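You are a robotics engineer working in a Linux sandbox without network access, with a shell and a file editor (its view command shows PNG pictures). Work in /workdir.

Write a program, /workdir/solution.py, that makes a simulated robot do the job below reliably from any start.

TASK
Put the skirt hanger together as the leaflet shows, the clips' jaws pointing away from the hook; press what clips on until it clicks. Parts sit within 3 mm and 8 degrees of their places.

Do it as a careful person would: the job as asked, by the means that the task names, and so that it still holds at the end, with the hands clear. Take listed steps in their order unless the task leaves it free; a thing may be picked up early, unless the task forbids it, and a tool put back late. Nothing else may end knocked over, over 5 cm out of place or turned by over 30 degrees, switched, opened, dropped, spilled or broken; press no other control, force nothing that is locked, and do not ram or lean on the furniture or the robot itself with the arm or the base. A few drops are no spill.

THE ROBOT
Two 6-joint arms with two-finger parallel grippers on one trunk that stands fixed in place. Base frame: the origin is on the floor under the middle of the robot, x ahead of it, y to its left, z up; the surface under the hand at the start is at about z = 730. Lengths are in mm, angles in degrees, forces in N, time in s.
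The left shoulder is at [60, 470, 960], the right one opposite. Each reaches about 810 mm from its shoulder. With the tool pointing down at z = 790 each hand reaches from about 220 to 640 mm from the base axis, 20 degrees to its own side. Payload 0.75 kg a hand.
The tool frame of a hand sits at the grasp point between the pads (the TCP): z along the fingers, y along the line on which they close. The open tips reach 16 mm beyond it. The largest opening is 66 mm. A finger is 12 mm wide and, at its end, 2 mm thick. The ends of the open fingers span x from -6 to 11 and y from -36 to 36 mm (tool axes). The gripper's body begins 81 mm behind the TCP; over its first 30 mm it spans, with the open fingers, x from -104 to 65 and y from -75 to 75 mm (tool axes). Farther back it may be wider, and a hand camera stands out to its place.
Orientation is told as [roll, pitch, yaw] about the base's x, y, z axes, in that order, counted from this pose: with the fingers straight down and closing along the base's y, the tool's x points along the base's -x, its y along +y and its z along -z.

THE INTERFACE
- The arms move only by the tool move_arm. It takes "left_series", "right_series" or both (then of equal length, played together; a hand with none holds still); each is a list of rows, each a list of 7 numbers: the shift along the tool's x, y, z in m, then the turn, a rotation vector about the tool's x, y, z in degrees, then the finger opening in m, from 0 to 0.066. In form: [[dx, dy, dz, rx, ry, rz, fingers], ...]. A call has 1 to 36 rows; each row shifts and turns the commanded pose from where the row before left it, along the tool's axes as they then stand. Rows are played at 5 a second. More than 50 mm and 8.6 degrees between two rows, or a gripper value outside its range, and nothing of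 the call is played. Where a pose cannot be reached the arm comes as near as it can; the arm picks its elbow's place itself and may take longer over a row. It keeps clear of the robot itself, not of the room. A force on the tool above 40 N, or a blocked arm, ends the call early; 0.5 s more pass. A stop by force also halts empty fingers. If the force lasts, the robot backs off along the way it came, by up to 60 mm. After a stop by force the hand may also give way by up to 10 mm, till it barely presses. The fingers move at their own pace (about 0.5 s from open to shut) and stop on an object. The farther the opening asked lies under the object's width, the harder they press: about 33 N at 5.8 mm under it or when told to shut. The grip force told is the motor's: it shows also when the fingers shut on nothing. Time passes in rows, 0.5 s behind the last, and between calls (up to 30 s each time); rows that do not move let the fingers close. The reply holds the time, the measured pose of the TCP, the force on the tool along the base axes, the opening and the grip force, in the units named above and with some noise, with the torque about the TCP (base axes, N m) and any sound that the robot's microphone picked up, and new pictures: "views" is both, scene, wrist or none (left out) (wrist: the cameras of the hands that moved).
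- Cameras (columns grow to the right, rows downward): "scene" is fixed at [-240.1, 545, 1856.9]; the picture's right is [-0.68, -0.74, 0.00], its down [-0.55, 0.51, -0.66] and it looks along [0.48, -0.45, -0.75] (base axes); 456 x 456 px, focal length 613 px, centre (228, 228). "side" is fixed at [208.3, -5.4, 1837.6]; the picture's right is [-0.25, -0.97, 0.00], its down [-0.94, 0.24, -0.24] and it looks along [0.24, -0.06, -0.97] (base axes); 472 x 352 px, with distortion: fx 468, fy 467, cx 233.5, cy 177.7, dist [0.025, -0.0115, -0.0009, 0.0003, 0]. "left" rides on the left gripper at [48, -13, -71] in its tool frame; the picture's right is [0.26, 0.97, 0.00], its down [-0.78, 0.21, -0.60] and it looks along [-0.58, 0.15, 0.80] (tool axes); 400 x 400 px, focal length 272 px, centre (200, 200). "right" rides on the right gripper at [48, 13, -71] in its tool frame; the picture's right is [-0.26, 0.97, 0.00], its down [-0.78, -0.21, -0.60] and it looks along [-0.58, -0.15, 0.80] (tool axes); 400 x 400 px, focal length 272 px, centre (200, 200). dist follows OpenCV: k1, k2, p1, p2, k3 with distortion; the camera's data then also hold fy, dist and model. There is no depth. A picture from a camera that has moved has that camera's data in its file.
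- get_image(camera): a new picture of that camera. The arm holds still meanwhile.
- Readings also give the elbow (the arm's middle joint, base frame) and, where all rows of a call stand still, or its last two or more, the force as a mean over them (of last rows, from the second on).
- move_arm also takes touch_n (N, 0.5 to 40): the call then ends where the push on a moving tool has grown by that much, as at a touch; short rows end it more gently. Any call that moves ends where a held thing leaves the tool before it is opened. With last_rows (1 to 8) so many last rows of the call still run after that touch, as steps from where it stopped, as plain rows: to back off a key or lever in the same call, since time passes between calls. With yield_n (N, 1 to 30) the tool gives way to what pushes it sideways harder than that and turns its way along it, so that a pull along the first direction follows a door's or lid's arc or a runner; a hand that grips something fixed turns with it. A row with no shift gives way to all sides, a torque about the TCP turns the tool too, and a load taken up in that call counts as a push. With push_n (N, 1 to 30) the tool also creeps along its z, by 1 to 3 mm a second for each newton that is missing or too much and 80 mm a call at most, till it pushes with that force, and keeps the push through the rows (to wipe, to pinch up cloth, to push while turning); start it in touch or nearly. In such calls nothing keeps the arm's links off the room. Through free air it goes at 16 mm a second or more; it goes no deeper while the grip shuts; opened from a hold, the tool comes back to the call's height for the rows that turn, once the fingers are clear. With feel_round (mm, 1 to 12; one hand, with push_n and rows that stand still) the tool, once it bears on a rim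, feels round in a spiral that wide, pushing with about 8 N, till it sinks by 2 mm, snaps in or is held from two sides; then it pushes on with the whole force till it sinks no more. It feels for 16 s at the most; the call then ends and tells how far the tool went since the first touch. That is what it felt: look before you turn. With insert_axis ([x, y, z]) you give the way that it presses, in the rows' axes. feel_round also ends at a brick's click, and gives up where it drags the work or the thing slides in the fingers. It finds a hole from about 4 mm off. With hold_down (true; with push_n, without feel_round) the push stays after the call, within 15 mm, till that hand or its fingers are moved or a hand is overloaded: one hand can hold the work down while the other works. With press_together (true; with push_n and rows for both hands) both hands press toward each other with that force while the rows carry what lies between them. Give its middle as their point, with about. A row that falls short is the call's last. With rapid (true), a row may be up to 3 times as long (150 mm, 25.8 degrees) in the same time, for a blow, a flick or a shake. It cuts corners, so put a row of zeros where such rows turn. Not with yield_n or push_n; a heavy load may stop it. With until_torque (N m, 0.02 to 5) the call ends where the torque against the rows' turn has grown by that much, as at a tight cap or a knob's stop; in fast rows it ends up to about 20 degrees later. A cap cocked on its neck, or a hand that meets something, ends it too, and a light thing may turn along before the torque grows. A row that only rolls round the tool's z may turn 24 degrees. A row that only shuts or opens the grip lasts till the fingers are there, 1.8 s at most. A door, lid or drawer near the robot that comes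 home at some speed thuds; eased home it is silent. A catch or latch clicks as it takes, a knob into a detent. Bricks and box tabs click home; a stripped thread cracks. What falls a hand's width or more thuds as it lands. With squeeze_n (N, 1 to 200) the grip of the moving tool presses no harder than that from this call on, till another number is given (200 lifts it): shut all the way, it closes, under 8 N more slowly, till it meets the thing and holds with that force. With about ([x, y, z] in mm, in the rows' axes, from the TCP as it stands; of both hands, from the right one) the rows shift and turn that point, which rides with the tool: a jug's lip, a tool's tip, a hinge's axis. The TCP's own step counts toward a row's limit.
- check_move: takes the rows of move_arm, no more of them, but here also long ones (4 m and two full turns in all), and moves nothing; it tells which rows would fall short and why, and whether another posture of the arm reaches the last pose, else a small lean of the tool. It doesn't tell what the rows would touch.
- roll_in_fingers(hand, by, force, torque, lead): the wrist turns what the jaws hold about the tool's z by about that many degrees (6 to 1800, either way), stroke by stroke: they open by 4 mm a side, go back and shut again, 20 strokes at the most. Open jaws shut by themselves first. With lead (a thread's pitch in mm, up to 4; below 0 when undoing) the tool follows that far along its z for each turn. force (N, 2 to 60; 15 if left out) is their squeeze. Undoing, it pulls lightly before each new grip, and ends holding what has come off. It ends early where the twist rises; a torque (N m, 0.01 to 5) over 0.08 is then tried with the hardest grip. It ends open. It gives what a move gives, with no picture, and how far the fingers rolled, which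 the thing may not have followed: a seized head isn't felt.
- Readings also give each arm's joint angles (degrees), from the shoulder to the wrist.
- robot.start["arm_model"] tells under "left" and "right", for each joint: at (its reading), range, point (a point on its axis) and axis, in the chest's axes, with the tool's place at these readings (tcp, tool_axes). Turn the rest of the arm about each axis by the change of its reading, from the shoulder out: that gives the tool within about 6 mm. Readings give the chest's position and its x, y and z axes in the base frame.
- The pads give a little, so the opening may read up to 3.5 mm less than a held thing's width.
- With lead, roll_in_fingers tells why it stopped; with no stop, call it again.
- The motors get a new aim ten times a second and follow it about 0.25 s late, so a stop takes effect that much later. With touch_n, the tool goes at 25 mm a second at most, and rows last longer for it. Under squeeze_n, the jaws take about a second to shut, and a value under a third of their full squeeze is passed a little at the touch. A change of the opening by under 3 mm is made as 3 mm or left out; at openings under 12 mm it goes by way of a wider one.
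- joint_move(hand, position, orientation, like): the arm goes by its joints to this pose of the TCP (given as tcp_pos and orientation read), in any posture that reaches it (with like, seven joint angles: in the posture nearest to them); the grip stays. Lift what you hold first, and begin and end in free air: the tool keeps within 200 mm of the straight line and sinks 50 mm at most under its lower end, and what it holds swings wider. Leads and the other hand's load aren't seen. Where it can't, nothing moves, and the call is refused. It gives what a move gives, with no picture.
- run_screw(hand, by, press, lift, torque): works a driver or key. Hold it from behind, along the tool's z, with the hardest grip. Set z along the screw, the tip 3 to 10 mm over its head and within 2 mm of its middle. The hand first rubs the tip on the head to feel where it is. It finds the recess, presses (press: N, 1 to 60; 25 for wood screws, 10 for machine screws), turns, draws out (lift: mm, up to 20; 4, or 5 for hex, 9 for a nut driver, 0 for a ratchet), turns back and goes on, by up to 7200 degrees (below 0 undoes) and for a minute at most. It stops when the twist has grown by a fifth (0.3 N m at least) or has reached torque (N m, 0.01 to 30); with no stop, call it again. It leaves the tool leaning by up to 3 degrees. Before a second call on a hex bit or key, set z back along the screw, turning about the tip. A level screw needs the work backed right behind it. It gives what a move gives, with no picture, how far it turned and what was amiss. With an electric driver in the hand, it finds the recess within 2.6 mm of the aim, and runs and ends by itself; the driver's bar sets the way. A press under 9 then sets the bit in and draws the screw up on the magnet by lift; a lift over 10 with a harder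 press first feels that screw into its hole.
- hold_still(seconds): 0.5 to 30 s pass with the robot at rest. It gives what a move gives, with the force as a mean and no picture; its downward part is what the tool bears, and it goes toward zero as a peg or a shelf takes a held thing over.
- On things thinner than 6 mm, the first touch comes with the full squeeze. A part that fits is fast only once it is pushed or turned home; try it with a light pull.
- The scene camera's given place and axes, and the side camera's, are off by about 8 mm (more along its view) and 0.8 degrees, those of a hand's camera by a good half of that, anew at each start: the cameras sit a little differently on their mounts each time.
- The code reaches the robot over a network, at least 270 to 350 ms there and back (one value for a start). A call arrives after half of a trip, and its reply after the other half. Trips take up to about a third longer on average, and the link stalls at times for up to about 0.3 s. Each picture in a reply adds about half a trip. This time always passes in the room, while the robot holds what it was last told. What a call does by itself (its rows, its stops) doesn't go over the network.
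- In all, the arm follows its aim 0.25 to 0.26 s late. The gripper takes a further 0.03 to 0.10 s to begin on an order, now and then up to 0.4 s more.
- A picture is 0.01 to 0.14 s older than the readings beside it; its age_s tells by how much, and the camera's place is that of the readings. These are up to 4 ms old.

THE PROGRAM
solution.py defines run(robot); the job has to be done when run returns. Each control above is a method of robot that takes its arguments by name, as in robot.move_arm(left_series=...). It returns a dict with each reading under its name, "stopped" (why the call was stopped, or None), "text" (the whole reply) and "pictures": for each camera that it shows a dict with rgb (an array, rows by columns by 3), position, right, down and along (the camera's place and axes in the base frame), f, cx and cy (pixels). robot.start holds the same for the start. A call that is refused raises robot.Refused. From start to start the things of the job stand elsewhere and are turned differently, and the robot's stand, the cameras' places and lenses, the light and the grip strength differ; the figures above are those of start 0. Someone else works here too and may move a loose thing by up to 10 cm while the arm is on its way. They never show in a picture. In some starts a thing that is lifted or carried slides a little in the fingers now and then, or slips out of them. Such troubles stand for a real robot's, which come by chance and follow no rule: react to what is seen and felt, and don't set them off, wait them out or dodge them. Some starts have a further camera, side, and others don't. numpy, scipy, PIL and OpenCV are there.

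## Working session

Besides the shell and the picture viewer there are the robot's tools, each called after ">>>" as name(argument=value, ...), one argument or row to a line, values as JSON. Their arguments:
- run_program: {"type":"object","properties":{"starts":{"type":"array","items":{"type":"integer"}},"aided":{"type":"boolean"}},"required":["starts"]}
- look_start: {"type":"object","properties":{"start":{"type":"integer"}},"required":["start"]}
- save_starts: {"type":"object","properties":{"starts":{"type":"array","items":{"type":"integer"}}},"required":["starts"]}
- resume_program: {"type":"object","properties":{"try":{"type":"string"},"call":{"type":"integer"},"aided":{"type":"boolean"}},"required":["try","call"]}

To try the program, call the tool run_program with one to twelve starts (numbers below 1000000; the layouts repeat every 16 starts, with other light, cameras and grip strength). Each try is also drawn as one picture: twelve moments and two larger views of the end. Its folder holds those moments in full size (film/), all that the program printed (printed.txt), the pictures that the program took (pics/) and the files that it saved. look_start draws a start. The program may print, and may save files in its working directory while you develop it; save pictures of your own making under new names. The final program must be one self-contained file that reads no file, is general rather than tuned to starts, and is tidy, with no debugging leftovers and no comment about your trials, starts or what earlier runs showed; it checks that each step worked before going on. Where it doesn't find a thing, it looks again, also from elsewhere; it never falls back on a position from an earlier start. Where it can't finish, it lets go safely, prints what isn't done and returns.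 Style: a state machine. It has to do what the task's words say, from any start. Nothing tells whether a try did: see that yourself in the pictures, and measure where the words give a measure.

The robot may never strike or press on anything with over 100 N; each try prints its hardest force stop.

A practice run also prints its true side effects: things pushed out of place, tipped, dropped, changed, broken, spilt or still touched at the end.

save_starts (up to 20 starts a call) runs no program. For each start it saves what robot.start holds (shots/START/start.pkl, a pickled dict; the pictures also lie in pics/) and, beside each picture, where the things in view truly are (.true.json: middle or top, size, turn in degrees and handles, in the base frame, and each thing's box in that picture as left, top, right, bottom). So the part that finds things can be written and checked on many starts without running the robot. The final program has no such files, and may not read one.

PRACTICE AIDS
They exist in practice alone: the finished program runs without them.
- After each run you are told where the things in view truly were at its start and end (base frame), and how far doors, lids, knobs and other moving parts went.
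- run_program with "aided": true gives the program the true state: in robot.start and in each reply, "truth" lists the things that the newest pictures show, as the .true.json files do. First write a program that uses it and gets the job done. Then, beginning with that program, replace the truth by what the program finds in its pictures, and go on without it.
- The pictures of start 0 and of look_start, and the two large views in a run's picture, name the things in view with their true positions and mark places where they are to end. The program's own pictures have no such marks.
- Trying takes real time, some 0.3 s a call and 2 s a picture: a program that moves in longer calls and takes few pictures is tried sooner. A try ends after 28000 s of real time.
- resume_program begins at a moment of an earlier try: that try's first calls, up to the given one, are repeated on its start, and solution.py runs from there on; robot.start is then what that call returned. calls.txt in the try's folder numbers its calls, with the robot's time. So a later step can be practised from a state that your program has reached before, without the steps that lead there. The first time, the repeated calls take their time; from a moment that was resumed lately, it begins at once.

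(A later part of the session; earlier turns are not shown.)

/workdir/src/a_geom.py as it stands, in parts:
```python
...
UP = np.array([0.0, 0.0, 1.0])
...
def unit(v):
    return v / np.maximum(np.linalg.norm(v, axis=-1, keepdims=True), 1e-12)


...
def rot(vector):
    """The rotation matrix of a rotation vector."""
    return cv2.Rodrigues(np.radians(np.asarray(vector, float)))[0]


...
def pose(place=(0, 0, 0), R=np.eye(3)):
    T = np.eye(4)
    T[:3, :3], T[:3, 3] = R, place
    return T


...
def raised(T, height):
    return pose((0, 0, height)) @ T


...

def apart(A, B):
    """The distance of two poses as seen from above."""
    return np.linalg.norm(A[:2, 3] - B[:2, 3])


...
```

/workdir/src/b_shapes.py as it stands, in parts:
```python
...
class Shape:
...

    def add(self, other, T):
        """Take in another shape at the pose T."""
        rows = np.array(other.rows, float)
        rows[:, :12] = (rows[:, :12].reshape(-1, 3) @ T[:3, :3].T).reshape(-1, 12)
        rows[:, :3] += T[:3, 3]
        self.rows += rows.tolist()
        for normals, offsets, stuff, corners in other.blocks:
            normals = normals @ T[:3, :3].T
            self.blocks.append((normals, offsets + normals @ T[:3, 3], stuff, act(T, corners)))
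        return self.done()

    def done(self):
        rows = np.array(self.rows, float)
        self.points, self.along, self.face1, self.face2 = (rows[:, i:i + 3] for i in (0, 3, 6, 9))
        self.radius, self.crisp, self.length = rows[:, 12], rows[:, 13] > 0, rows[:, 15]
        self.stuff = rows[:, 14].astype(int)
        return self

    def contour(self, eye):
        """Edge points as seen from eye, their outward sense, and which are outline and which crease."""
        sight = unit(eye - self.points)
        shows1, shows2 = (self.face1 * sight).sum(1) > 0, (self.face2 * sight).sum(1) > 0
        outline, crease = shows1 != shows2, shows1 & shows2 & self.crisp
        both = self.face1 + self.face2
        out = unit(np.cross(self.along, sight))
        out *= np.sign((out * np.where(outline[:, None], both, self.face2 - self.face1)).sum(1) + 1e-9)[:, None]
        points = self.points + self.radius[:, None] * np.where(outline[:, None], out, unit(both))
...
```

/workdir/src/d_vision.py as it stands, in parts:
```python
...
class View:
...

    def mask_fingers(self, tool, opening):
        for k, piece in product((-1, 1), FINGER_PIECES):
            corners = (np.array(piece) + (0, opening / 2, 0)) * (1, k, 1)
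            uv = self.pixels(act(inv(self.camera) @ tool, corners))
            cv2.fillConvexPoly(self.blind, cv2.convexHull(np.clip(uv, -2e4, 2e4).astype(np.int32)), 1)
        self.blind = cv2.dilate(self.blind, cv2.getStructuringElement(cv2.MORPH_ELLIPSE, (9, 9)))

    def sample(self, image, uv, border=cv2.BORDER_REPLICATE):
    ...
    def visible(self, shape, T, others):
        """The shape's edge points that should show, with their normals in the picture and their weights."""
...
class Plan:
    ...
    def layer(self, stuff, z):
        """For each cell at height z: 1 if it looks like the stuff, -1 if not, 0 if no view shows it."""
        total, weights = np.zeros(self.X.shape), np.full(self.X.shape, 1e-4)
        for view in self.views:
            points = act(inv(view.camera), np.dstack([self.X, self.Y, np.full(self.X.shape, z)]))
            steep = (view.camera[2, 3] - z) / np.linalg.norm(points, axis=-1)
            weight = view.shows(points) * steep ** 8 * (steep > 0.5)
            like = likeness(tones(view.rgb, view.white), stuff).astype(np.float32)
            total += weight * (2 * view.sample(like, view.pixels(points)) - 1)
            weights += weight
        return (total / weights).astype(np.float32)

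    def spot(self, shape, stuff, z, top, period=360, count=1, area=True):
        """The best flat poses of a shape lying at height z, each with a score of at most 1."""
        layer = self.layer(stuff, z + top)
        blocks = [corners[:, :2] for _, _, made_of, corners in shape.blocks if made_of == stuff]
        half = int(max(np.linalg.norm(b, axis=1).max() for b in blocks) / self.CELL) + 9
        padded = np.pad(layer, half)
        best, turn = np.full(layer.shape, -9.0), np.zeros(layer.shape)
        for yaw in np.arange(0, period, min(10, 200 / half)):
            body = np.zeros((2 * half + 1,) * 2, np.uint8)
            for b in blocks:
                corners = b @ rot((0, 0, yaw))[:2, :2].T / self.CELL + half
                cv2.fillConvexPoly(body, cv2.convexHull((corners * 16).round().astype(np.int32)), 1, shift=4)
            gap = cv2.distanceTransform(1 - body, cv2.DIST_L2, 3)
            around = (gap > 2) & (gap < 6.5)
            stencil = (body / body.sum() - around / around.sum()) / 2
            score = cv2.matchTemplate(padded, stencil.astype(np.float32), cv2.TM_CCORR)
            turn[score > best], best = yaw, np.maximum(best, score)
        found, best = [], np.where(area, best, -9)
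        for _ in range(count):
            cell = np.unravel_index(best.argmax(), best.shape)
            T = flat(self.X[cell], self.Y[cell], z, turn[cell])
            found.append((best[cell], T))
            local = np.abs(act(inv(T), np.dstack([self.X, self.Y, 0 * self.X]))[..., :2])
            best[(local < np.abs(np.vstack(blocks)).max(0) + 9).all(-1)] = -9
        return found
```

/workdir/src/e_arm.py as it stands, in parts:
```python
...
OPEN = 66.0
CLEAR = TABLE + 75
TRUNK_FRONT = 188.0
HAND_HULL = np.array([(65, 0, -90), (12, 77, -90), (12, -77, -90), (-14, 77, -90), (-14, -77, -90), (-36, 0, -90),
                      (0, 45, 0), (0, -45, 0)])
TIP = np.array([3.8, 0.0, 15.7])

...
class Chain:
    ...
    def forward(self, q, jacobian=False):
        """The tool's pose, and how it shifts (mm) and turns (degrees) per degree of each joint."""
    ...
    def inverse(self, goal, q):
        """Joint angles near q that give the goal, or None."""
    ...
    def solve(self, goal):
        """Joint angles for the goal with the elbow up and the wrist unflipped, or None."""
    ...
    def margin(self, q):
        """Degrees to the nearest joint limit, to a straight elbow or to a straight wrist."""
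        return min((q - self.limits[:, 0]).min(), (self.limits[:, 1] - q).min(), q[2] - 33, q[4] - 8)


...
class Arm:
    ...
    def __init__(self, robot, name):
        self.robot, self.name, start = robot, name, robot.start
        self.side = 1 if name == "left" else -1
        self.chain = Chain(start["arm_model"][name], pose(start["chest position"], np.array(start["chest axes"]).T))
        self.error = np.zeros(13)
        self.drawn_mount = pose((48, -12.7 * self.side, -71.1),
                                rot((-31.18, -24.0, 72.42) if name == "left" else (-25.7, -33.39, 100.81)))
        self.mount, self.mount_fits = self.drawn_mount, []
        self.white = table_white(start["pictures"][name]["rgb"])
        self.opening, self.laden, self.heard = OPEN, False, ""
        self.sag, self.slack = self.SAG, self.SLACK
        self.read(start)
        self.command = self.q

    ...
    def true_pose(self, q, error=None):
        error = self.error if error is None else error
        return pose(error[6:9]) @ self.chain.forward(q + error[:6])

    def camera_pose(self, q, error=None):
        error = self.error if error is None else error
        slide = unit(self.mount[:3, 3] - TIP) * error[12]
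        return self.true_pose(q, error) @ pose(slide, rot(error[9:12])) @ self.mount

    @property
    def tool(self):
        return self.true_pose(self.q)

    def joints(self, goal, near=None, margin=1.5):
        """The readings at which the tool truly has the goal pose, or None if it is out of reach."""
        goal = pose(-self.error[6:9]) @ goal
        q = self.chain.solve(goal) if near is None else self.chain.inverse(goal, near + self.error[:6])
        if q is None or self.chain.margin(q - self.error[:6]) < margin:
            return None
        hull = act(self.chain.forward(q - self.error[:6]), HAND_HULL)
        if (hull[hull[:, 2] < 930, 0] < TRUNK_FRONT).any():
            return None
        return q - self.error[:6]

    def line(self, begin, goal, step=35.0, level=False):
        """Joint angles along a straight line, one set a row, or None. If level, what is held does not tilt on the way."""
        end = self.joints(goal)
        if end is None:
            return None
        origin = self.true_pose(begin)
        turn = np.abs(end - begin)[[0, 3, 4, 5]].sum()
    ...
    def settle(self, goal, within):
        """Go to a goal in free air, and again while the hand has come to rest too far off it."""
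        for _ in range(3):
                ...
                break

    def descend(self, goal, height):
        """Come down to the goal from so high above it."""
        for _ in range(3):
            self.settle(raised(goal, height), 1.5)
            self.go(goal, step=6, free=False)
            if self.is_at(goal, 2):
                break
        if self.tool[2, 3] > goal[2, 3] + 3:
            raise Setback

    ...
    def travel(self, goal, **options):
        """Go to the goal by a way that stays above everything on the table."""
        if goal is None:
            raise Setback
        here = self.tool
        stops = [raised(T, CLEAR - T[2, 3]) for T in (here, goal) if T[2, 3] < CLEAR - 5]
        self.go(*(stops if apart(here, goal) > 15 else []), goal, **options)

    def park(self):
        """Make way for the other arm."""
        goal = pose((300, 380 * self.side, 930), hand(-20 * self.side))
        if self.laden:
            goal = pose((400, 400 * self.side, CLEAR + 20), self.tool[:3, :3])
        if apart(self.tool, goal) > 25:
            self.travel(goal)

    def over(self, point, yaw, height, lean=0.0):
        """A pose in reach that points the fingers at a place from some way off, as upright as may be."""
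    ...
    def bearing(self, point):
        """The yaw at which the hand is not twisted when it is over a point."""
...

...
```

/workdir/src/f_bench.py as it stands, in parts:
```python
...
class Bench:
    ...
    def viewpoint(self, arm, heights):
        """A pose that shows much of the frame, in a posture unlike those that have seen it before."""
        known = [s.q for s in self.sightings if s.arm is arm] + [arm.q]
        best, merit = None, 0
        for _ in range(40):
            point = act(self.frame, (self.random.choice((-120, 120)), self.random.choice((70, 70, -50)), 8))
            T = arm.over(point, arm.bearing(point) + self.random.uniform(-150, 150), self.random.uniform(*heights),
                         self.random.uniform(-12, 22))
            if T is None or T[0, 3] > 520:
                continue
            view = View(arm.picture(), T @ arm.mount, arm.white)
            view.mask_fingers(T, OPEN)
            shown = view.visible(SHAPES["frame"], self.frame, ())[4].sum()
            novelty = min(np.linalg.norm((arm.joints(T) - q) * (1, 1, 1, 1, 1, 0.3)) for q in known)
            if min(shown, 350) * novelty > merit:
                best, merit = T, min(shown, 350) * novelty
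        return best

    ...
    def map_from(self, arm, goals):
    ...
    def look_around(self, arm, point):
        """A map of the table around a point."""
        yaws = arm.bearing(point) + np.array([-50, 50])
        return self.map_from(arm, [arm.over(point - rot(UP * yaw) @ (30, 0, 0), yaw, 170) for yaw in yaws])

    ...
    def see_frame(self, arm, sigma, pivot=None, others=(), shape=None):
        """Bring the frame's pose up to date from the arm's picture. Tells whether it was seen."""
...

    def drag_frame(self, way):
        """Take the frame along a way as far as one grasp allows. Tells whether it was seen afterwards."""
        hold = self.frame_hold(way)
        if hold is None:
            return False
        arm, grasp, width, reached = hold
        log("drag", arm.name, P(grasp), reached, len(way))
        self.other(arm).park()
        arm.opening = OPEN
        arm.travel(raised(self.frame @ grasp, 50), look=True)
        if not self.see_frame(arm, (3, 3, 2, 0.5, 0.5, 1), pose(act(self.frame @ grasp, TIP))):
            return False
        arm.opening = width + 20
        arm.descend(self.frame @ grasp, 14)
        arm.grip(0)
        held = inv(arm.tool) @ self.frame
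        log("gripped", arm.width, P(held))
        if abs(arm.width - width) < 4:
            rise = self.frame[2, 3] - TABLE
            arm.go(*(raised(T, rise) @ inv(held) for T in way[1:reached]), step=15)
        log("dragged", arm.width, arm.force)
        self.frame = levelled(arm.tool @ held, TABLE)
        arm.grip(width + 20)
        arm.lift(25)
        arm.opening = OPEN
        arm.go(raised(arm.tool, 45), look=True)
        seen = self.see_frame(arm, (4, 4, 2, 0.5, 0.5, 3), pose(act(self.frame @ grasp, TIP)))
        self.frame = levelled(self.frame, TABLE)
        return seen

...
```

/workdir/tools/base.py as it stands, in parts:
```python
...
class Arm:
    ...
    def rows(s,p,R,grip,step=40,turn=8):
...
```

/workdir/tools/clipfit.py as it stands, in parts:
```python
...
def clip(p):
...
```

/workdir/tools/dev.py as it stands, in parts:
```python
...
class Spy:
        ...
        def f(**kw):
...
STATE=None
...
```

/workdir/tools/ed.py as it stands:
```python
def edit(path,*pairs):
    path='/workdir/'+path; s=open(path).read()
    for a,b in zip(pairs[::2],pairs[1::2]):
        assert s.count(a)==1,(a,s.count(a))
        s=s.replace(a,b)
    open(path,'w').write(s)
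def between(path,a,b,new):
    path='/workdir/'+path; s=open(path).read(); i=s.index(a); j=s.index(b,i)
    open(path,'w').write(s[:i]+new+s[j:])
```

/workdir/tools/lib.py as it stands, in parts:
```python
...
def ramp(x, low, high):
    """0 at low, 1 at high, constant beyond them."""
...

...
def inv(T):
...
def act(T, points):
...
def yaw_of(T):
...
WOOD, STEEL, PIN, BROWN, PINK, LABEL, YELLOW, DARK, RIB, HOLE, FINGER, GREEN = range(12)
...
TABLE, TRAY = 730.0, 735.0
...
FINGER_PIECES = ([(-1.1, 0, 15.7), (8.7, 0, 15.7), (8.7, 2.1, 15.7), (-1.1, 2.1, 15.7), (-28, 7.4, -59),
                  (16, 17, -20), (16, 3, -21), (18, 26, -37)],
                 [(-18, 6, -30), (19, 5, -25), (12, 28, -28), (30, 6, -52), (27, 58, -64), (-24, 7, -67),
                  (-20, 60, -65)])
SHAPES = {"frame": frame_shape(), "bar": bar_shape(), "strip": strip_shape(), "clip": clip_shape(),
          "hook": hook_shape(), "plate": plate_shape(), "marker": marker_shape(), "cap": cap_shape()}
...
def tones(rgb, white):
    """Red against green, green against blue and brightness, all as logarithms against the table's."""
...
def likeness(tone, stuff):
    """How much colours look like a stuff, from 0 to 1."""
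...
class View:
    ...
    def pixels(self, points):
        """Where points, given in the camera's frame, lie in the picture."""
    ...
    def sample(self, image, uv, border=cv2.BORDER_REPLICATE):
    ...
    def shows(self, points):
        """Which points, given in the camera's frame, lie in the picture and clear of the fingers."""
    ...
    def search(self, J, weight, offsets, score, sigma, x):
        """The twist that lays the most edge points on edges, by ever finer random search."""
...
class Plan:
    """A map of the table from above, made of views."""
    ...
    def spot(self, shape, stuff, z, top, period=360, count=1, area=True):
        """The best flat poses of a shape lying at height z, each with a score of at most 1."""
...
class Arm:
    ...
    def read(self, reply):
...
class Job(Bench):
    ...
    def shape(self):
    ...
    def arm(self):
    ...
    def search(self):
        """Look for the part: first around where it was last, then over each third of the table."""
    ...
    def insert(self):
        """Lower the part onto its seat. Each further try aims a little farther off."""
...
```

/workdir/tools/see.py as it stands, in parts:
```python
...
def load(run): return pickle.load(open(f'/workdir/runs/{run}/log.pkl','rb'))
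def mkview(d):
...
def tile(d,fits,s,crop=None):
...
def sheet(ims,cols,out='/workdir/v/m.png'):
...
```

```bash
cd /workdir; python3 tools/see.py 031_start2 421 421 2 1; cp v/m.png v/a.png; python3 - <<'E'
import sys; sys.path.insert(0,'/workdir/tools')
from see import *
calls,DATA,V,F=load('031_start2')
ims=[]
for n in (409,421):
    ks=[k for k,d in enumerate(V) if d['n']==n]
    fs=[f for f in F if f['view'] in ks]
    ims.append(tile(V[ks[0]],fs[:2],1.7))
sheet(ims,2)
E
sed -n '/MARK 12/,$p' runs/031_start2/out.txt | grep -v -E "sight|search |bring_frame|STATE|level" | sed -n 16,40p | cut -c1-130
```

```text
1 views
#438 probe [-0.38  1.48  6.32  0.36  0.02  0.27] [-5.5 -2.9  8.9]
#439 held 0.9 209.13 [-0.1   0.68 -2.07  1.25  3.2   0.47] 22.8
#439 SLID [-0.    0.   -2.07  0.    3.2   0.  ]
#440 held 0.8 209.0 [-0.08  0.6  -1.72  1.26  2.82  0.37] 22.8
#440 SLID [-0.    0.   -0.    0.    2.82  0.  ]
#440 see frame right 524.3 0.34 [ 0.38 -2.79  0.01  0.14 -0.05 -0.55]
#440 see frame right 521.5 0.35 [ 2.52 -5.71  0.99 -0.1  -0.   -0.4 ]
#448 held 0.82 210.64 [ 0.1   0.65 -1.96  1.3   3.11  0.55] 22.8
#448 SLID [ 0.    0.   -0.    0.    3.11  0.  ]
#448 see frame right 527.35 0.38 [ 0.36 -0.69  0.48  0.17 -0.04  0.06]
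#448 see frame right 520.98 0.4 [-0.14 -0.73  0.58  0.14 -0.02 -0.14]
#456 held 0.9 210.66 [ 0.21  0.64 -1.92  1.43  3.08  0.44] 22.8
#456 SLID [ 0.    0.   -0.    0.    3.08  0.  ]
#456 see frame right 507.59 0.41 [ 0.28  1.11  0.05  0.06 -0.17  0.44]
#456 see frame right 506.39 0.4 [ 0.31  1.13  0.09  0.08 -0.2   0.44]
#464 held 0.83 212.11 [ 0.39  0.63 -1.98  1.57  3.18  0.49] 22.8
#464 SLID [ 0.    0.   -0.    1.57  3.18  0.  ]
#464 see frame right 496.37 0.35 [-1.38  2.18 -0.   -0.06 -0.03 -0.25]
#464 see frame right 524.02 0.32 [-0.44 -0.57  0.41 -0.04 -0.07  0.36]
#472 held 0.86 212.19 [ 0.5   0.68 -2.12  1.51  3.32  0.63] 22.8
#472 SLID [ 0.    0.   -2.12  1.51  3.32  0.  ]
#472 see frame right 554.34 0.38 [ 0.8  -0.32  0.23  0.12 -0.02 -0.35]
#472 see frame right 554.34 0.39 [ 1.72 -0.31  0.09  0.19 -0.11 -0.17]
#480 held 0.87 212.21 [ 0.66  0.64 -2.02  1.54  3.19  0.49] 22.8
#480 SLID [ 0.    0.   -2.02  1.54  3.19  0.  ]
```

View /workdir/v/m.png

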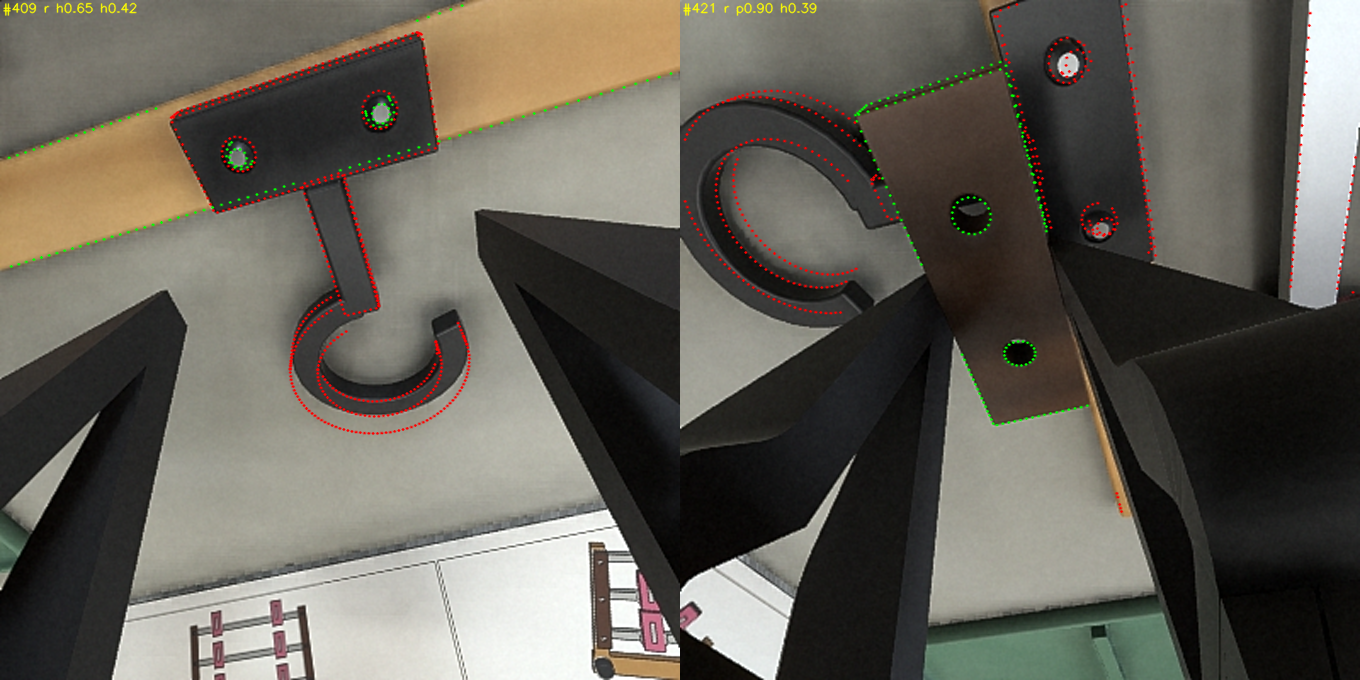

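```bash
cd /workdir; python3 - <<'E'
import sys; sys.path.insert(0,'/workdir/tools')
from see import *
import re
ims=[]
for s in (5,6,8,10,7):
    run='031_start%d'%s; calls,DATA,V,F=load(run)
    txt=open(f'/workdir/runs/{run}/out.txt').read()
    for m in list(re.finditer(r'#(\d+) STATE search',txt))[:3 if s==5 else 2 if s==8 else 1]:
        n=int(m[1]); ds=[d for d in V if n<d['n']<=n+5][:2]
        print(run,n,[d['n'] for d in ds])
        for d in ds: ims.append(tile(d,[],0.75))
sheet(ims,4)
E
```

```text
031_start5 76 [77, 78]
031_start5 136 [137, 138]
031_start5 312 [313, 314]
031_start6 247 [248, 249]
031_start8 78 [79, 80]
031_start8 260 [261, 262]
031_start10 223 [224, 225]
031_start7 211 [212, 213]
```

View /workdir/v/m.png

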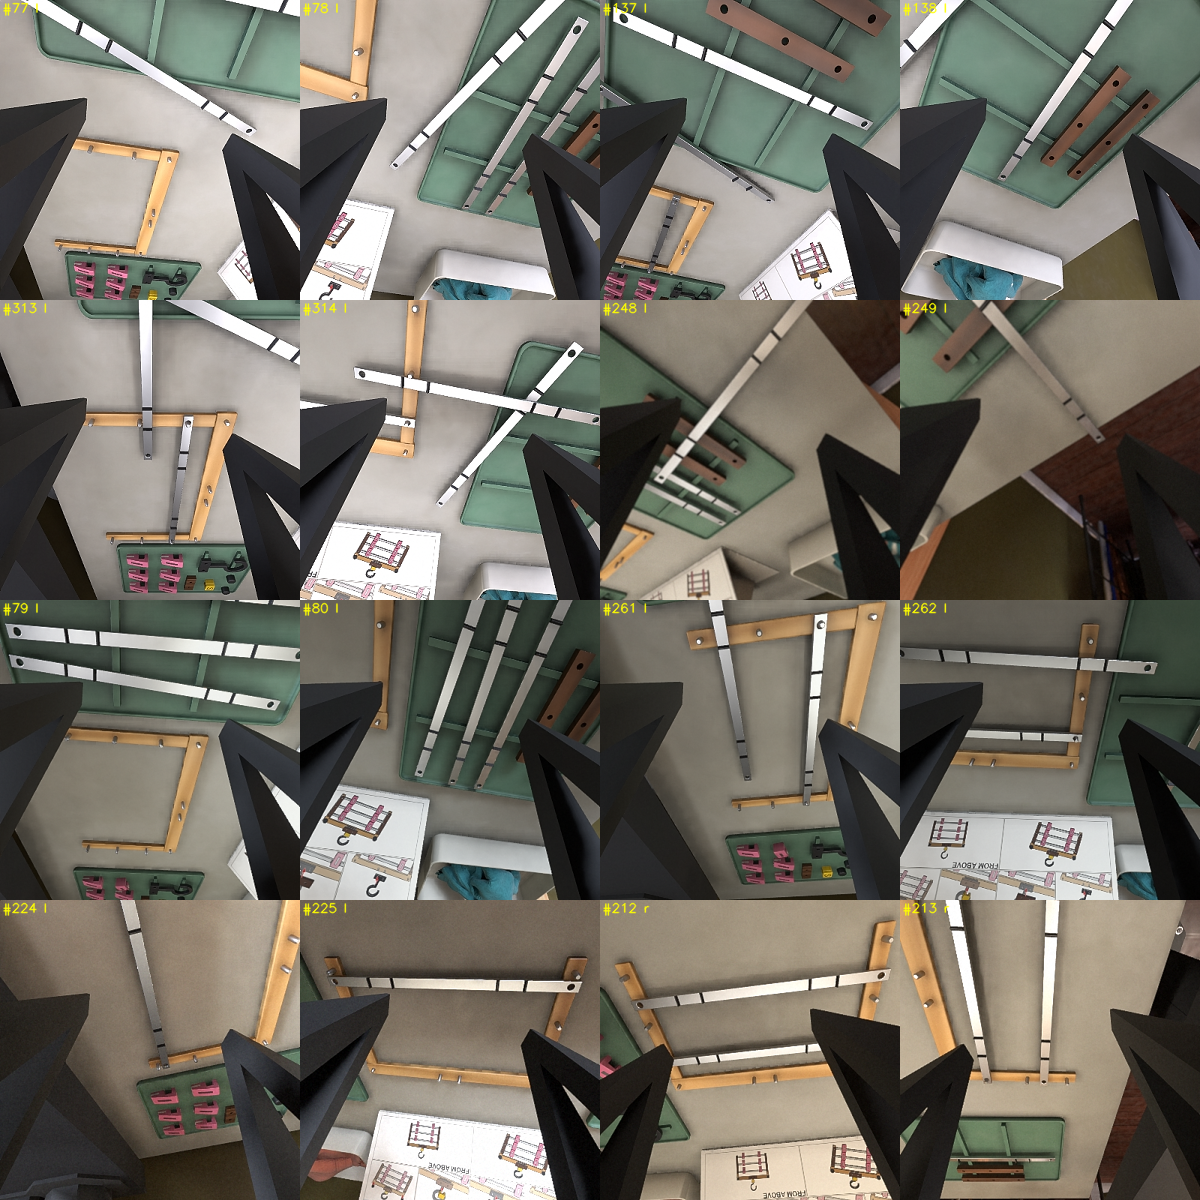

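```bash
cd /workdir; python3 - <<'E'
import cv2,glob,numpy as np
a=cv2.imread('start0/pics/000_side.png'); 
fs=sorted(glob.glob('runs/030_start0/film/*.png'))
b=cv2.imread(fs[4]); c=cv2.imread(fs[8]); d=cv2.imread(fs[11]); print(a.shape,b.shape)
h=b.shape[0]
crop=lambda im,x,y,s:cv2.resize(im[int(y*h):int((y+s)*h),int(x*h):int((x+s)*h)],(450,450),interpolation=cv2.INTER_CUBIC)
g=lambda im:(255*(im/255.)**0.55).astype(np.uint8)
cv2.imwrite('v/m.png',g(np.hstack([crop(b,.55,.05,.35),crop(c,.45,.12,.35),crop(d,.65,.05,.35)])))
E
```

```text
(352, 472, 3) (400, 640, 3)
```

View /workdir/v/m.png

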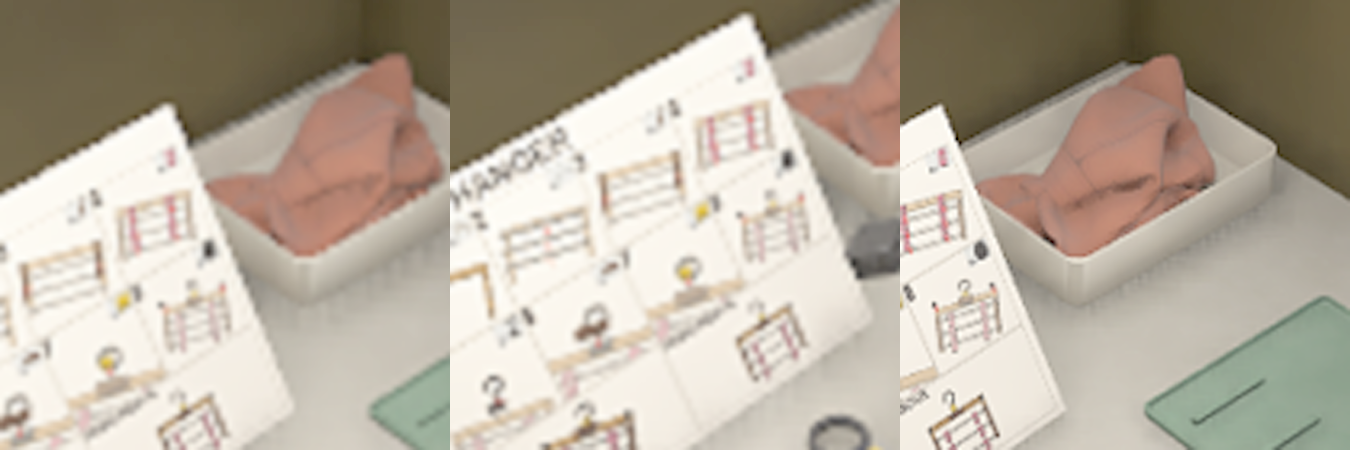

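```bash
cd /workdir; python3 - <<'E'
import cv2,glob,numpy as np
fs=sorted(glob.glob('runs/030_start0/film/*.png'))
g=lambda im:(255*(im/255.)**0.5).astype(np.uint8)
ims=[cv2.resize(cv2.imread(fs[k])[y:y+150,x:x+150],(400,400),interpolation=cv2.INTER_CUBIC) for k,x,y in ((4,340,40),(7,270,80),(11,390,30))]
cv2.imwrite('v/m.png',g(np.hstack(ims)))
E
```

```text
(no output)
```

View /workdir/v/m.png

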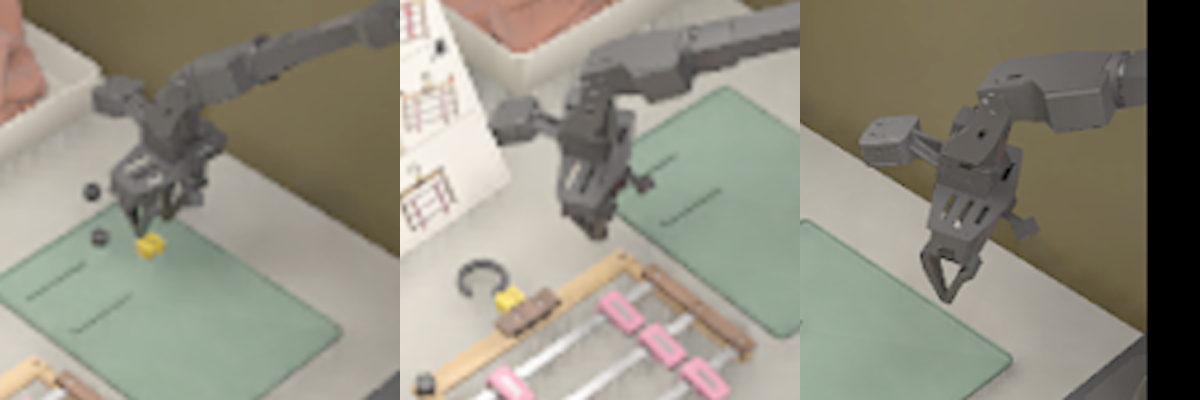

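```bash
cd /workdir; for s in 1 2 3 4 5 6 7 8 9 10; do grep -hE "^#[0-9]+ (trays|cap) " runs/031_start$s/out.txt | cut -d' ' -f2- | tr '\n' ' ' | sed 's/ t0.0//g; s/\.0 / /g'; echo; done
cat > /tmp/b.py <<'E'
import sys; sys.path.insert(0,'/workdir/tools')
from see import *
import lib,re,time
def look(view,stuff):
    tone=tones(view.rgb,view.white); like=likeness(tone,stuff)
    if stuff==STEEL:
        like=like*ramp(cv2.morphologyEx(tone[2].astype(np.float32),cv2.MORPH_TOPHAT,np.ones((K,K),np.uint8)),LO,HI)
    return like.astype(np.float32)
def layer(self, stuff, z):
    total, weights = np.zeros(self.X.shape), np.full(self.X.shape, 1e-4)
    for view in self.views:
        points = act(inv(view.camera), np.dstack([self.X, self.Y, np.full(self.X.shape, z)]))
        steep = (view.camera[2, 3] - z) / np.linalg.norm(points, axis=-1)
        weight = view.shows(points) * steep ** 8 * (steep > 0.5)
        total += weight * (2 * view.sample(look(view,stuff), view.pixels(points)) - 1)
        weights += weight
    return (total / weights).astype(np.float32)
Plan.layer=layer
K,LO,HI=19,0.05,0.2
def tr(calls,n):
    out={}
    for k,kw,r in calls[max(0,n-3):n+1]:
        t=r.get('truth') or []; t=t['things'] if isinstance(t,dict) else t
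        for x in t:
            if x['name']=='clip bar': out[tuple(np.round(np.array(x['centre'][:2])/8))]=(*x['centre'][:2],x['yaw'])
    return list(out.values())
ims=[]
for s in (5,6,8,10,7):
    run='031_start%d'%s; calls,DATA,V,F=load(run)
    txt=open(f'/workdir/runs/{run}/out.txt').read()
    for m in list(re.finditer(r'#(\d+) STATE search',txt))[:3 if s==5 else 2 if s==8 else 1]:
        n=int(m[1]); ds=[d for d in V if n<d['n']<=n+5][:2]
        p=Plan([mkview(d) for d in ds]); f=p.spot(SHAPES['bar'],STEEL,738,5.4,180,5)
        print(s,n,[(round(float(a),2),int(T[0,3]),int(T[1,3]),int(yaw_of(T))) for a,T in f],[tuple(int(v) for v in t) for t in tr(calls,ds[-1]['n'])])
        L=((p.layer(STEEL,743)+1)*127).astype(np.uint8)[230:,:250]; ims.append(np.dstack([L]*3).transpose(1,0,2)[::-1,::-1].copy())
sheet(ims,3)
for s in range(1,11):
    run='031_start%d'%s; calls,DATA,V,F=load(run)
    n=int(re.search(r'#(\d+) trays',open(f'/workdir/runs/{run}/out.txt').read())[1]); ds=[d for d in V if d['n']<=n][-5:]
    p=Plan([mkview(d) for d in ds]); f=p.spot(SHAPES['bar'],STEEL,743,5.4,180,5)
    print(s,[(round(float(a),2),int(T[0,3]),int(T[1,3])) for a,T in f])
E
python3 /tmp/b.py
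```

```text
trays [-530. -274.] [138. 388.] 614 cap [(0.8, '(580 -478 735 y0.0)'), (0.71, '(578 -424 735 y0.0)')] 
trays [-532. -280.] [128. 380.] 610 cap [(0.89, '(624 -496 735 y0.0)'), (0.78, '(558 -474 735 y0.0)')] 
trays [-522. -272.] [138. 388.] 608 cap [(0.88, '(630 -506 735 y0.0)'), (0.82, '(570 -428 735 y0.0)')] 
trays [-544. -280.] [142. 394.] 622 cap [(0.84, '(572 -428 735 y0.0)'), (0.8, '(610 -472 735 y0.0)')] 
trays [-522. -274.] [140. 390.] 608 cap [(0.81, '(572 -428 735 y0.0)'), (0.79, '(574 -500 735 y0.0)')] 
trays [-566. -314.] [ 96. 344.] 560 cap [(0.82, '(524 -526 735 y0.0)'), (0.82, '(524 -472 735 y0.0)')] 
trays [-526. -274.] [136. 384.] 602 cap [(0.88, '(564 -486 735 y0.0)'), (0.69, '(618 -512 735 y20.0)')] 
trays [-616. -370.] [ 42. 294.] 558 cap [(0.83, '(522 -520 735 y0.0)'), (0.82, '(510 -560 735 y0.0)')] 
trays [-522. -272.] [138. 388.] 612 cap [(0.79, '(596 -418 735 y0.0)'), (0.62, '(492 -326 735 y20.0)')] 
trays [-524. -274.] [140. 392.] 558 cap [(0.78, '(524 -430 735 y0.0)'), (0.58, '(536 -504 735 y0.0)')] 
5 76 [(0.86, 452, 224, 0), (0.7, 424, 140, 158), (0.62, 456, 268, 0), (0.42, 298, 224, 0), (0.36, 280, 196, 158)] [(419, 143, -21), (450, 223, 0), (450, 266, 0)]
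5 136 [(0.8, 448, 268, 2), (0.38, 294, 262, 2), (0.36, 602, 270, 0), (0.29, 428, -118, 88), (0.27, 414, 140, 162)] [(419, 143, -21), (403, -104, -90), (445, 269, 1)]
5 312 [(0.77, 414, 146, 160), (0.72, 348, 114, 88), (0.43, 410, -66, 96), (0.39, 642, -8, 91), (0.36, 270, 198, 160)] [(419, 142, -21), (403, -104, -90), (353, 112, 91)]
6 247 [(0.72, 396, 334, 91), (0.52, 406, 168, 0), (0.49, 414, 212, 0), (0.41, 560, 168, 0), (0.38, 392, 488, 91)] [(394, 362, 91), (400, 173, 0), (400, 216, 0)]
8 78 [(0.85, 392, 86, 175), (0.82, 398, 128, 0), (0.75, 400, 172, 0), (0.39, 546, 74, 175), (0.39, 244, 126, 0)] [(394, 83, -5), (400, 123, 0), (400, 166, 0)]
8 260 [(0.74, 310, -58, 88), (0.67, 408, -110, 88), (0.51, 592, -108, 91), (0.37, 314, 96, 88), (0.35, 408, 44, 91)] [(411, -130, -91), (315, -63, 89), (400, 166, 0)]
10 223 [(0.71, 300, -116, 88), (0.43, 298, 38, 91), (0.33, 386, -240, 2), (0.26, 304, -270, 91), (0.22, 232, -250, 4)] [(301, -99, 90), (400, 223, 0), (400, 266, 0)]
7 211 [(0.81, 318, -114, 86), (0.61, 406, -112, 86), (0.41, 328, 40, 86), (0.34, 310, -268, 86), (0.28, 414, 42, 86)] [(412, -101, 89), (324, -97, -92), (450, 266, 0)]
1 [(0.91, 452, 220), (0.88, 452, 264), (0.88, 452, 176), (0.53, 606, 178), (0.4, 298, 220)]
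2 [(0.88, 464, 254), (0.87, 462, 168), (0.87, 462, 210), (0.39, 310, 256), (0.39, 308, 170)]
3 [(0.89, 452, 220), (0.88, 452, 264), (0.87, 452, 176), (0.46, 606, 182), (0.39, 298, 264)]
4 [(0.88, 436, 226), (0.86, 438, 268), (0.86, 436, 182), (0.56, 590, 182), (0.46, 516, 132)]
5 [(0.87, 450, 222), (0.86, 450, 178), (0.85, 450, 264), (0.4, 604, 222), (0.39, 604, 266)]
6 [(0.96, 400, 178), (0.92, 400, 222), (0.9, 402, 136), (0.44, 554, 178), (0.43, 246, 178)]
7 [(0.9, 450, 218), (0.89, 450, 262), (0.89, 448, 176), (0.41, 602, 174), (0.41, 294, 176)]
8 [(0.85, 396, 168), (0.81, 396, 126), (0.67, 394, 82), (0.44, 548, 88), (0.42, 242, 168)]
9 [(0.93, 454, 220), (0.91, 454, 176), (0.88, 454, 264), (0.4, 300, 220), (0.4, 608, 176)]
10 [(0.86, 396, 266), (0.85, 396, 224), (0.84, 398, 180), (0.38, 550, 224), (0.38, 550, 268)]
```

View /workdir/v/m.png

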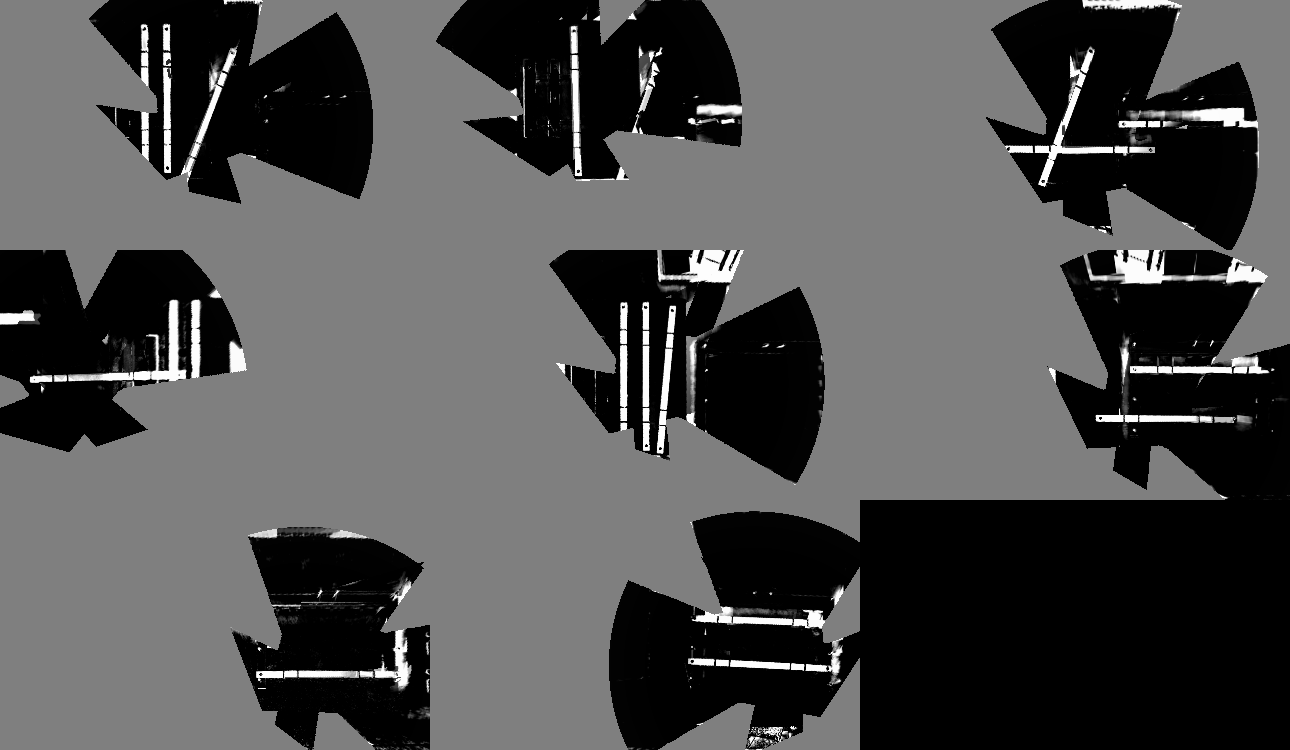

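```bash
cd /workdir; cp -r src /tmp/src_031; cat > /tmp/e.py <<'E'
import sys; sys.path.insert(0,'/workdir/tools')
from ed import *
edit('src/a_geom.py','''def apart(A, B):''','''def righting(T, direction):
    """The smallest turn, as a rotation vector, that makes a direction of a pose point up."""
    direction = T[:3, :3] @ direction
    return np.degrees(np.arccos(np.clip(direction[2], -1, 1))) * unit(np.cross(direction, UP))


def apart(A, B):''')
edit('src/b_shapes.py','''        self.stuff = rows[:, 14].astype(int)
        return self
''','''        self.stuff = rows[:, 14].astype(int)
        self.corners = np.vstack([corners for *_, corners in self.blocks] or self.points)
        self.size = np.ptp(self.corners, axis=0)
        self.centre = self.corners.min(0) + self.size / 2
        return self

    def heights(self, T):
        """How high the lowest and the highest corner are at the pose T."""
        z = act(T, self.corners)[:, 2]
        return z.min(), z.max()
''',
'''    def add(self, other, T):
        """Take in another shape at the pose T."""''','''    def add(self, other, T, edges=True):
        """Take in another shape at the pose T."""''',
'''        self.rows += rows.tolist()''','''        self.rows += rows.tolist() if edges else []''')
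edit('src/d_vision.py','''    def mask_fingers(self, tool, opening):
        for k, piece in product((-1, 1), FINGER_PIECES):
            corners = (np.array(piece) + (0, opening / 2, 0)) * (1, k, 1)
            uv = self.pixels(act(inv(self.camera) @ tool, corners))
            cv2.fillConvexPoly(self.blind, cv2.convexHull(np.clip(uv, -2e4, 2e4).astype(np.int32)), 1)
        self.blind = cv2.dilate(self.blind, cv2.getStructuringElement(cv2.MORPH_ELLIPSE, (9, 9)))
''','''    def covered(self, bodies, margin):
        """The pixels that convex bodies, given by their corners, cover or come near."""
        mask = np.zeros(self.rgb.shape[:2], np.uint8)
        for corners in bodies:
            uv = self.pixels(act(inv(self.camera), corners))
            cv2.fillConvexPoly(mask, cv2.convexHull(np.clip(uv, -2e4, 2e4).astype(np.int32)), 1)
        return cv2.dilate(mask, cv2.getStructuringElement(cv2.MORPH_ELLIPSE, (2 * margin + 1,) * 2))

    def mask_fingers(self, tool, opening):
        self.blind = self.covered([act(tool, (np.array(piece) + (0, opening / 2, 0)) * (1, k, 1))
                                   for k, piece in product((-1, 1), FINGER_PIECES)], 4)

    def looks_like(self, stuff):
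        """How much each pixel looks like a stuff. Steel is as grey as the table, but gleams."""
        tone = tones(self.rgb, self.white)
        gleam = cv2.morphologyEx(tone[2].astype(np.float32), cv2.MORPH_TOPHAT, np.ones((19, 19), np.uint8))
        return likeness(tone, stuff) * (ramp(gleam, 0.05, 0.2) if stuff == STEEL else 1)
''',
'''    def layer(self, stuff, z):
        """For each cell at height z: 1 if it looks like the stuff, -1 if not, 0 if no view shows it."""''',
'''    def layer(self, stuff, z, known=()):
        """For each cell at height z: 1 if it looks like the stuff, -1 if not or if it is known, 0 if it is not seen."""''',
'''            like = likeness(tones(view.rgb, view.white), stuff).astype(np.float32)''',
'''            like = (view.looks_like(stuff) * (1 - view.covered(known, 1))).astype(np.float32)''',
'period=360, count=1, area=True):','period=360, count=1, area=True, known=()):',
'layer = self.layer(stuff, z + top)','layer = self.layer(stuff, z + top, known)',
'''            best[(local < np.abs(np.vstack(blocks)).max(0) + 9).all(-1)] = -9''',
'''            best[(local < np.maximum(extent + 9, 1.6 * extent)).all(-1)] = -9''',
'''        found, best = [], np.where(area, best, -9)''','''        found, best, extent = [], np.where(area, best, -9), np.abs(np.vstack(blocks)).max(0)''')
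edit('src/e_arm.py','''CLEAR = TABLE + 75
TRUNK_FRONT = 188.0
HAND_HULL = np.array([(65, 0, -90), (12, 77, -90), (12, -77, -90), (-14, 77, -90), (-14, -77, -90), (-36, 0, -90),
                      (0, 45, 0), (0, -45, 0)])
''','''CLEAR = TABLE + 75  # the empty hand travels at this height
LOW = TABLE + 38  # what it carries stays above this height
TRUNK_FRONT = 188.0
HAND_HULL = np.array([(65, 0, -90), (12, 77, -90), (12, -77, -90), (-14, 77, -90), (-14, -77, -90), (-104, 20, -105),
                      (-104, -20, -105), (0, 45, 0), (0, -45, 0)])
''',
'''        self.opening, self.laden, self.heard = OPEN, False, ""
''','''        self.opening, self.hang, self.heard = OPEN, None, ""
        self.berth, self.wall, self.leaflet = 380.0 * self.side, -np.inf, (np.inf, 0.0)
''',
'''    @property
    def tool(self):
        return self.true_pose(self.q)
''','''    @property
    def tool(self):
        return self.true_pose(self.q)

    @property
    def laden(self):
        return self.hang is not None

    def collides(self, tool):
        """Tells whether the hand would meet the trunk, the table, the wall on the right or the leaning leaflet."""
        x, y, z = act(tool, HAND_HULL).T
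        return (((z < 930) & (x < TRUNK_FRONT)).any() or z[:-2].min() < TABLE + 27 or y.min() < self.wall
                or ((x - 0.47 * (z - TABLE) > self.leaflet[0]) & (y > self.leaflet[1])).any())
''',
'''        goal = pose(-self.error[6:9]) @ goal
        q = self.chain.solve(goal) if near is None else self.chain.inverse(goal, near + self.error[:6])
        if q is None or self.chain.margin(q - self.error[:6]) < margin:
            return None
        hull = act(self.chain.forward(q - self.error[:6]), HAND_HULL)
        if (hull[hull[:, 2] < 930, 0] < TRUNK_FRONT).any():
            return None
        return q - self.error[:6]
''','''        if self.collides(goal):
            return None
        goal = pose(-self.error[6:9]) @ goal
        q = self.chain.solve(goal) if near is None else self.chain.inverse(goal, near + self.error[:6])
        if q is None or self.chain.margin(q - self.error[:6]) < margin:
            return None
        q = q - self.error[:6]
        x, _, z = act(self.chain.forward(q), HAND_HULL).T
        return None if ((z < 930) & (x < TRUNK_FRONT)).any() else q
''',
'''((z < 930) & (x < TRUNK_FRONT)).any() or z[:-2].min() < TABLE + 27 or y.min() < self.wall
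''','''z[:-2].min() < TABLE + 27 or y.min() < self.wall
''',
'would meet the trunk, the table,','would meet the table,',
'''        """Come down to the goal from so high above it."""
        for _ in range(3):
            self.settle(raised(goal, height), 1.5)''','''        """Come down to the goal from so high above it, between the planes of the pads."""
        for _ in range(3):
            self.settle(pose(unit(UP - goal[:3, 1] * goal[2, 1]) * height) @ goal, 1.5)''',
'''        here = self.tool
        stops = [raised(T, CLEAR - T[2, 3]) for T in (here, goal) if T[2, 3] < CLEAR - 5]
''','''        here, level = self.tool, LOW + self.hang if self.laden else CLEAR
        stops = [raised(T, level - T[2, 3]) for T in (here, goal) if T[2, 3] < level - 2]
''',
'''            goal = pose((400, 400 * self.side, CLEAR + 20), self.tool[:3, :3])''','''            goal = pose((380, self.berth, LOW + self.hang + 3), self.tool[:3, :3])''')
edit('src/f_bench.py','''        yaws = arm.bearing(point) + np.array([-50, 50])
        return self.map_from(arm, [arm.over(point - rot(UP * yaw) @ (30, 0, 0), yaw, 170) for yaw in yaws])''',
'''        yaws = arm.bearing(point) + np.array([-75, 0, 75])
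        return self.map_from(arm, [arm.over(point + rot(UP * yaw) @ (10, 0, 0), yaw, 190) for yaw in yaws])''',
'''    def drag_frame(self, way):''','''    def frame_is_gone(self, arm, others=()):
        """Bring the frame's pose up to date if the arm's picture should show it. Tells whether it is not there."""
        pivot = pose(act(arm.tool, (30, 0, 40)))
        return (arm.view().visible(self.hanger, self.frame, others)[3].sum() > 55
                and not any(self.see_frame(arm, (s, s, 0.3, 0.15, 0.15, s / 2.5), pivot, others) for s in (4, 9)))

    def drag_frame(self, way):''',
'''view.visible(SHAPES["frame"], self.frame, ())[4].sum()''','''view.visible(SHAPES["frame"], self.frame, ())[3].sum()''')
E
python3 /tmp/e.py; grep -n "return i, uv" src/d_vision.py; git -C /workdir status 2>/dev/null | head -1
```

```text
122:        return i, uv, normal, weight, crease[i]
```

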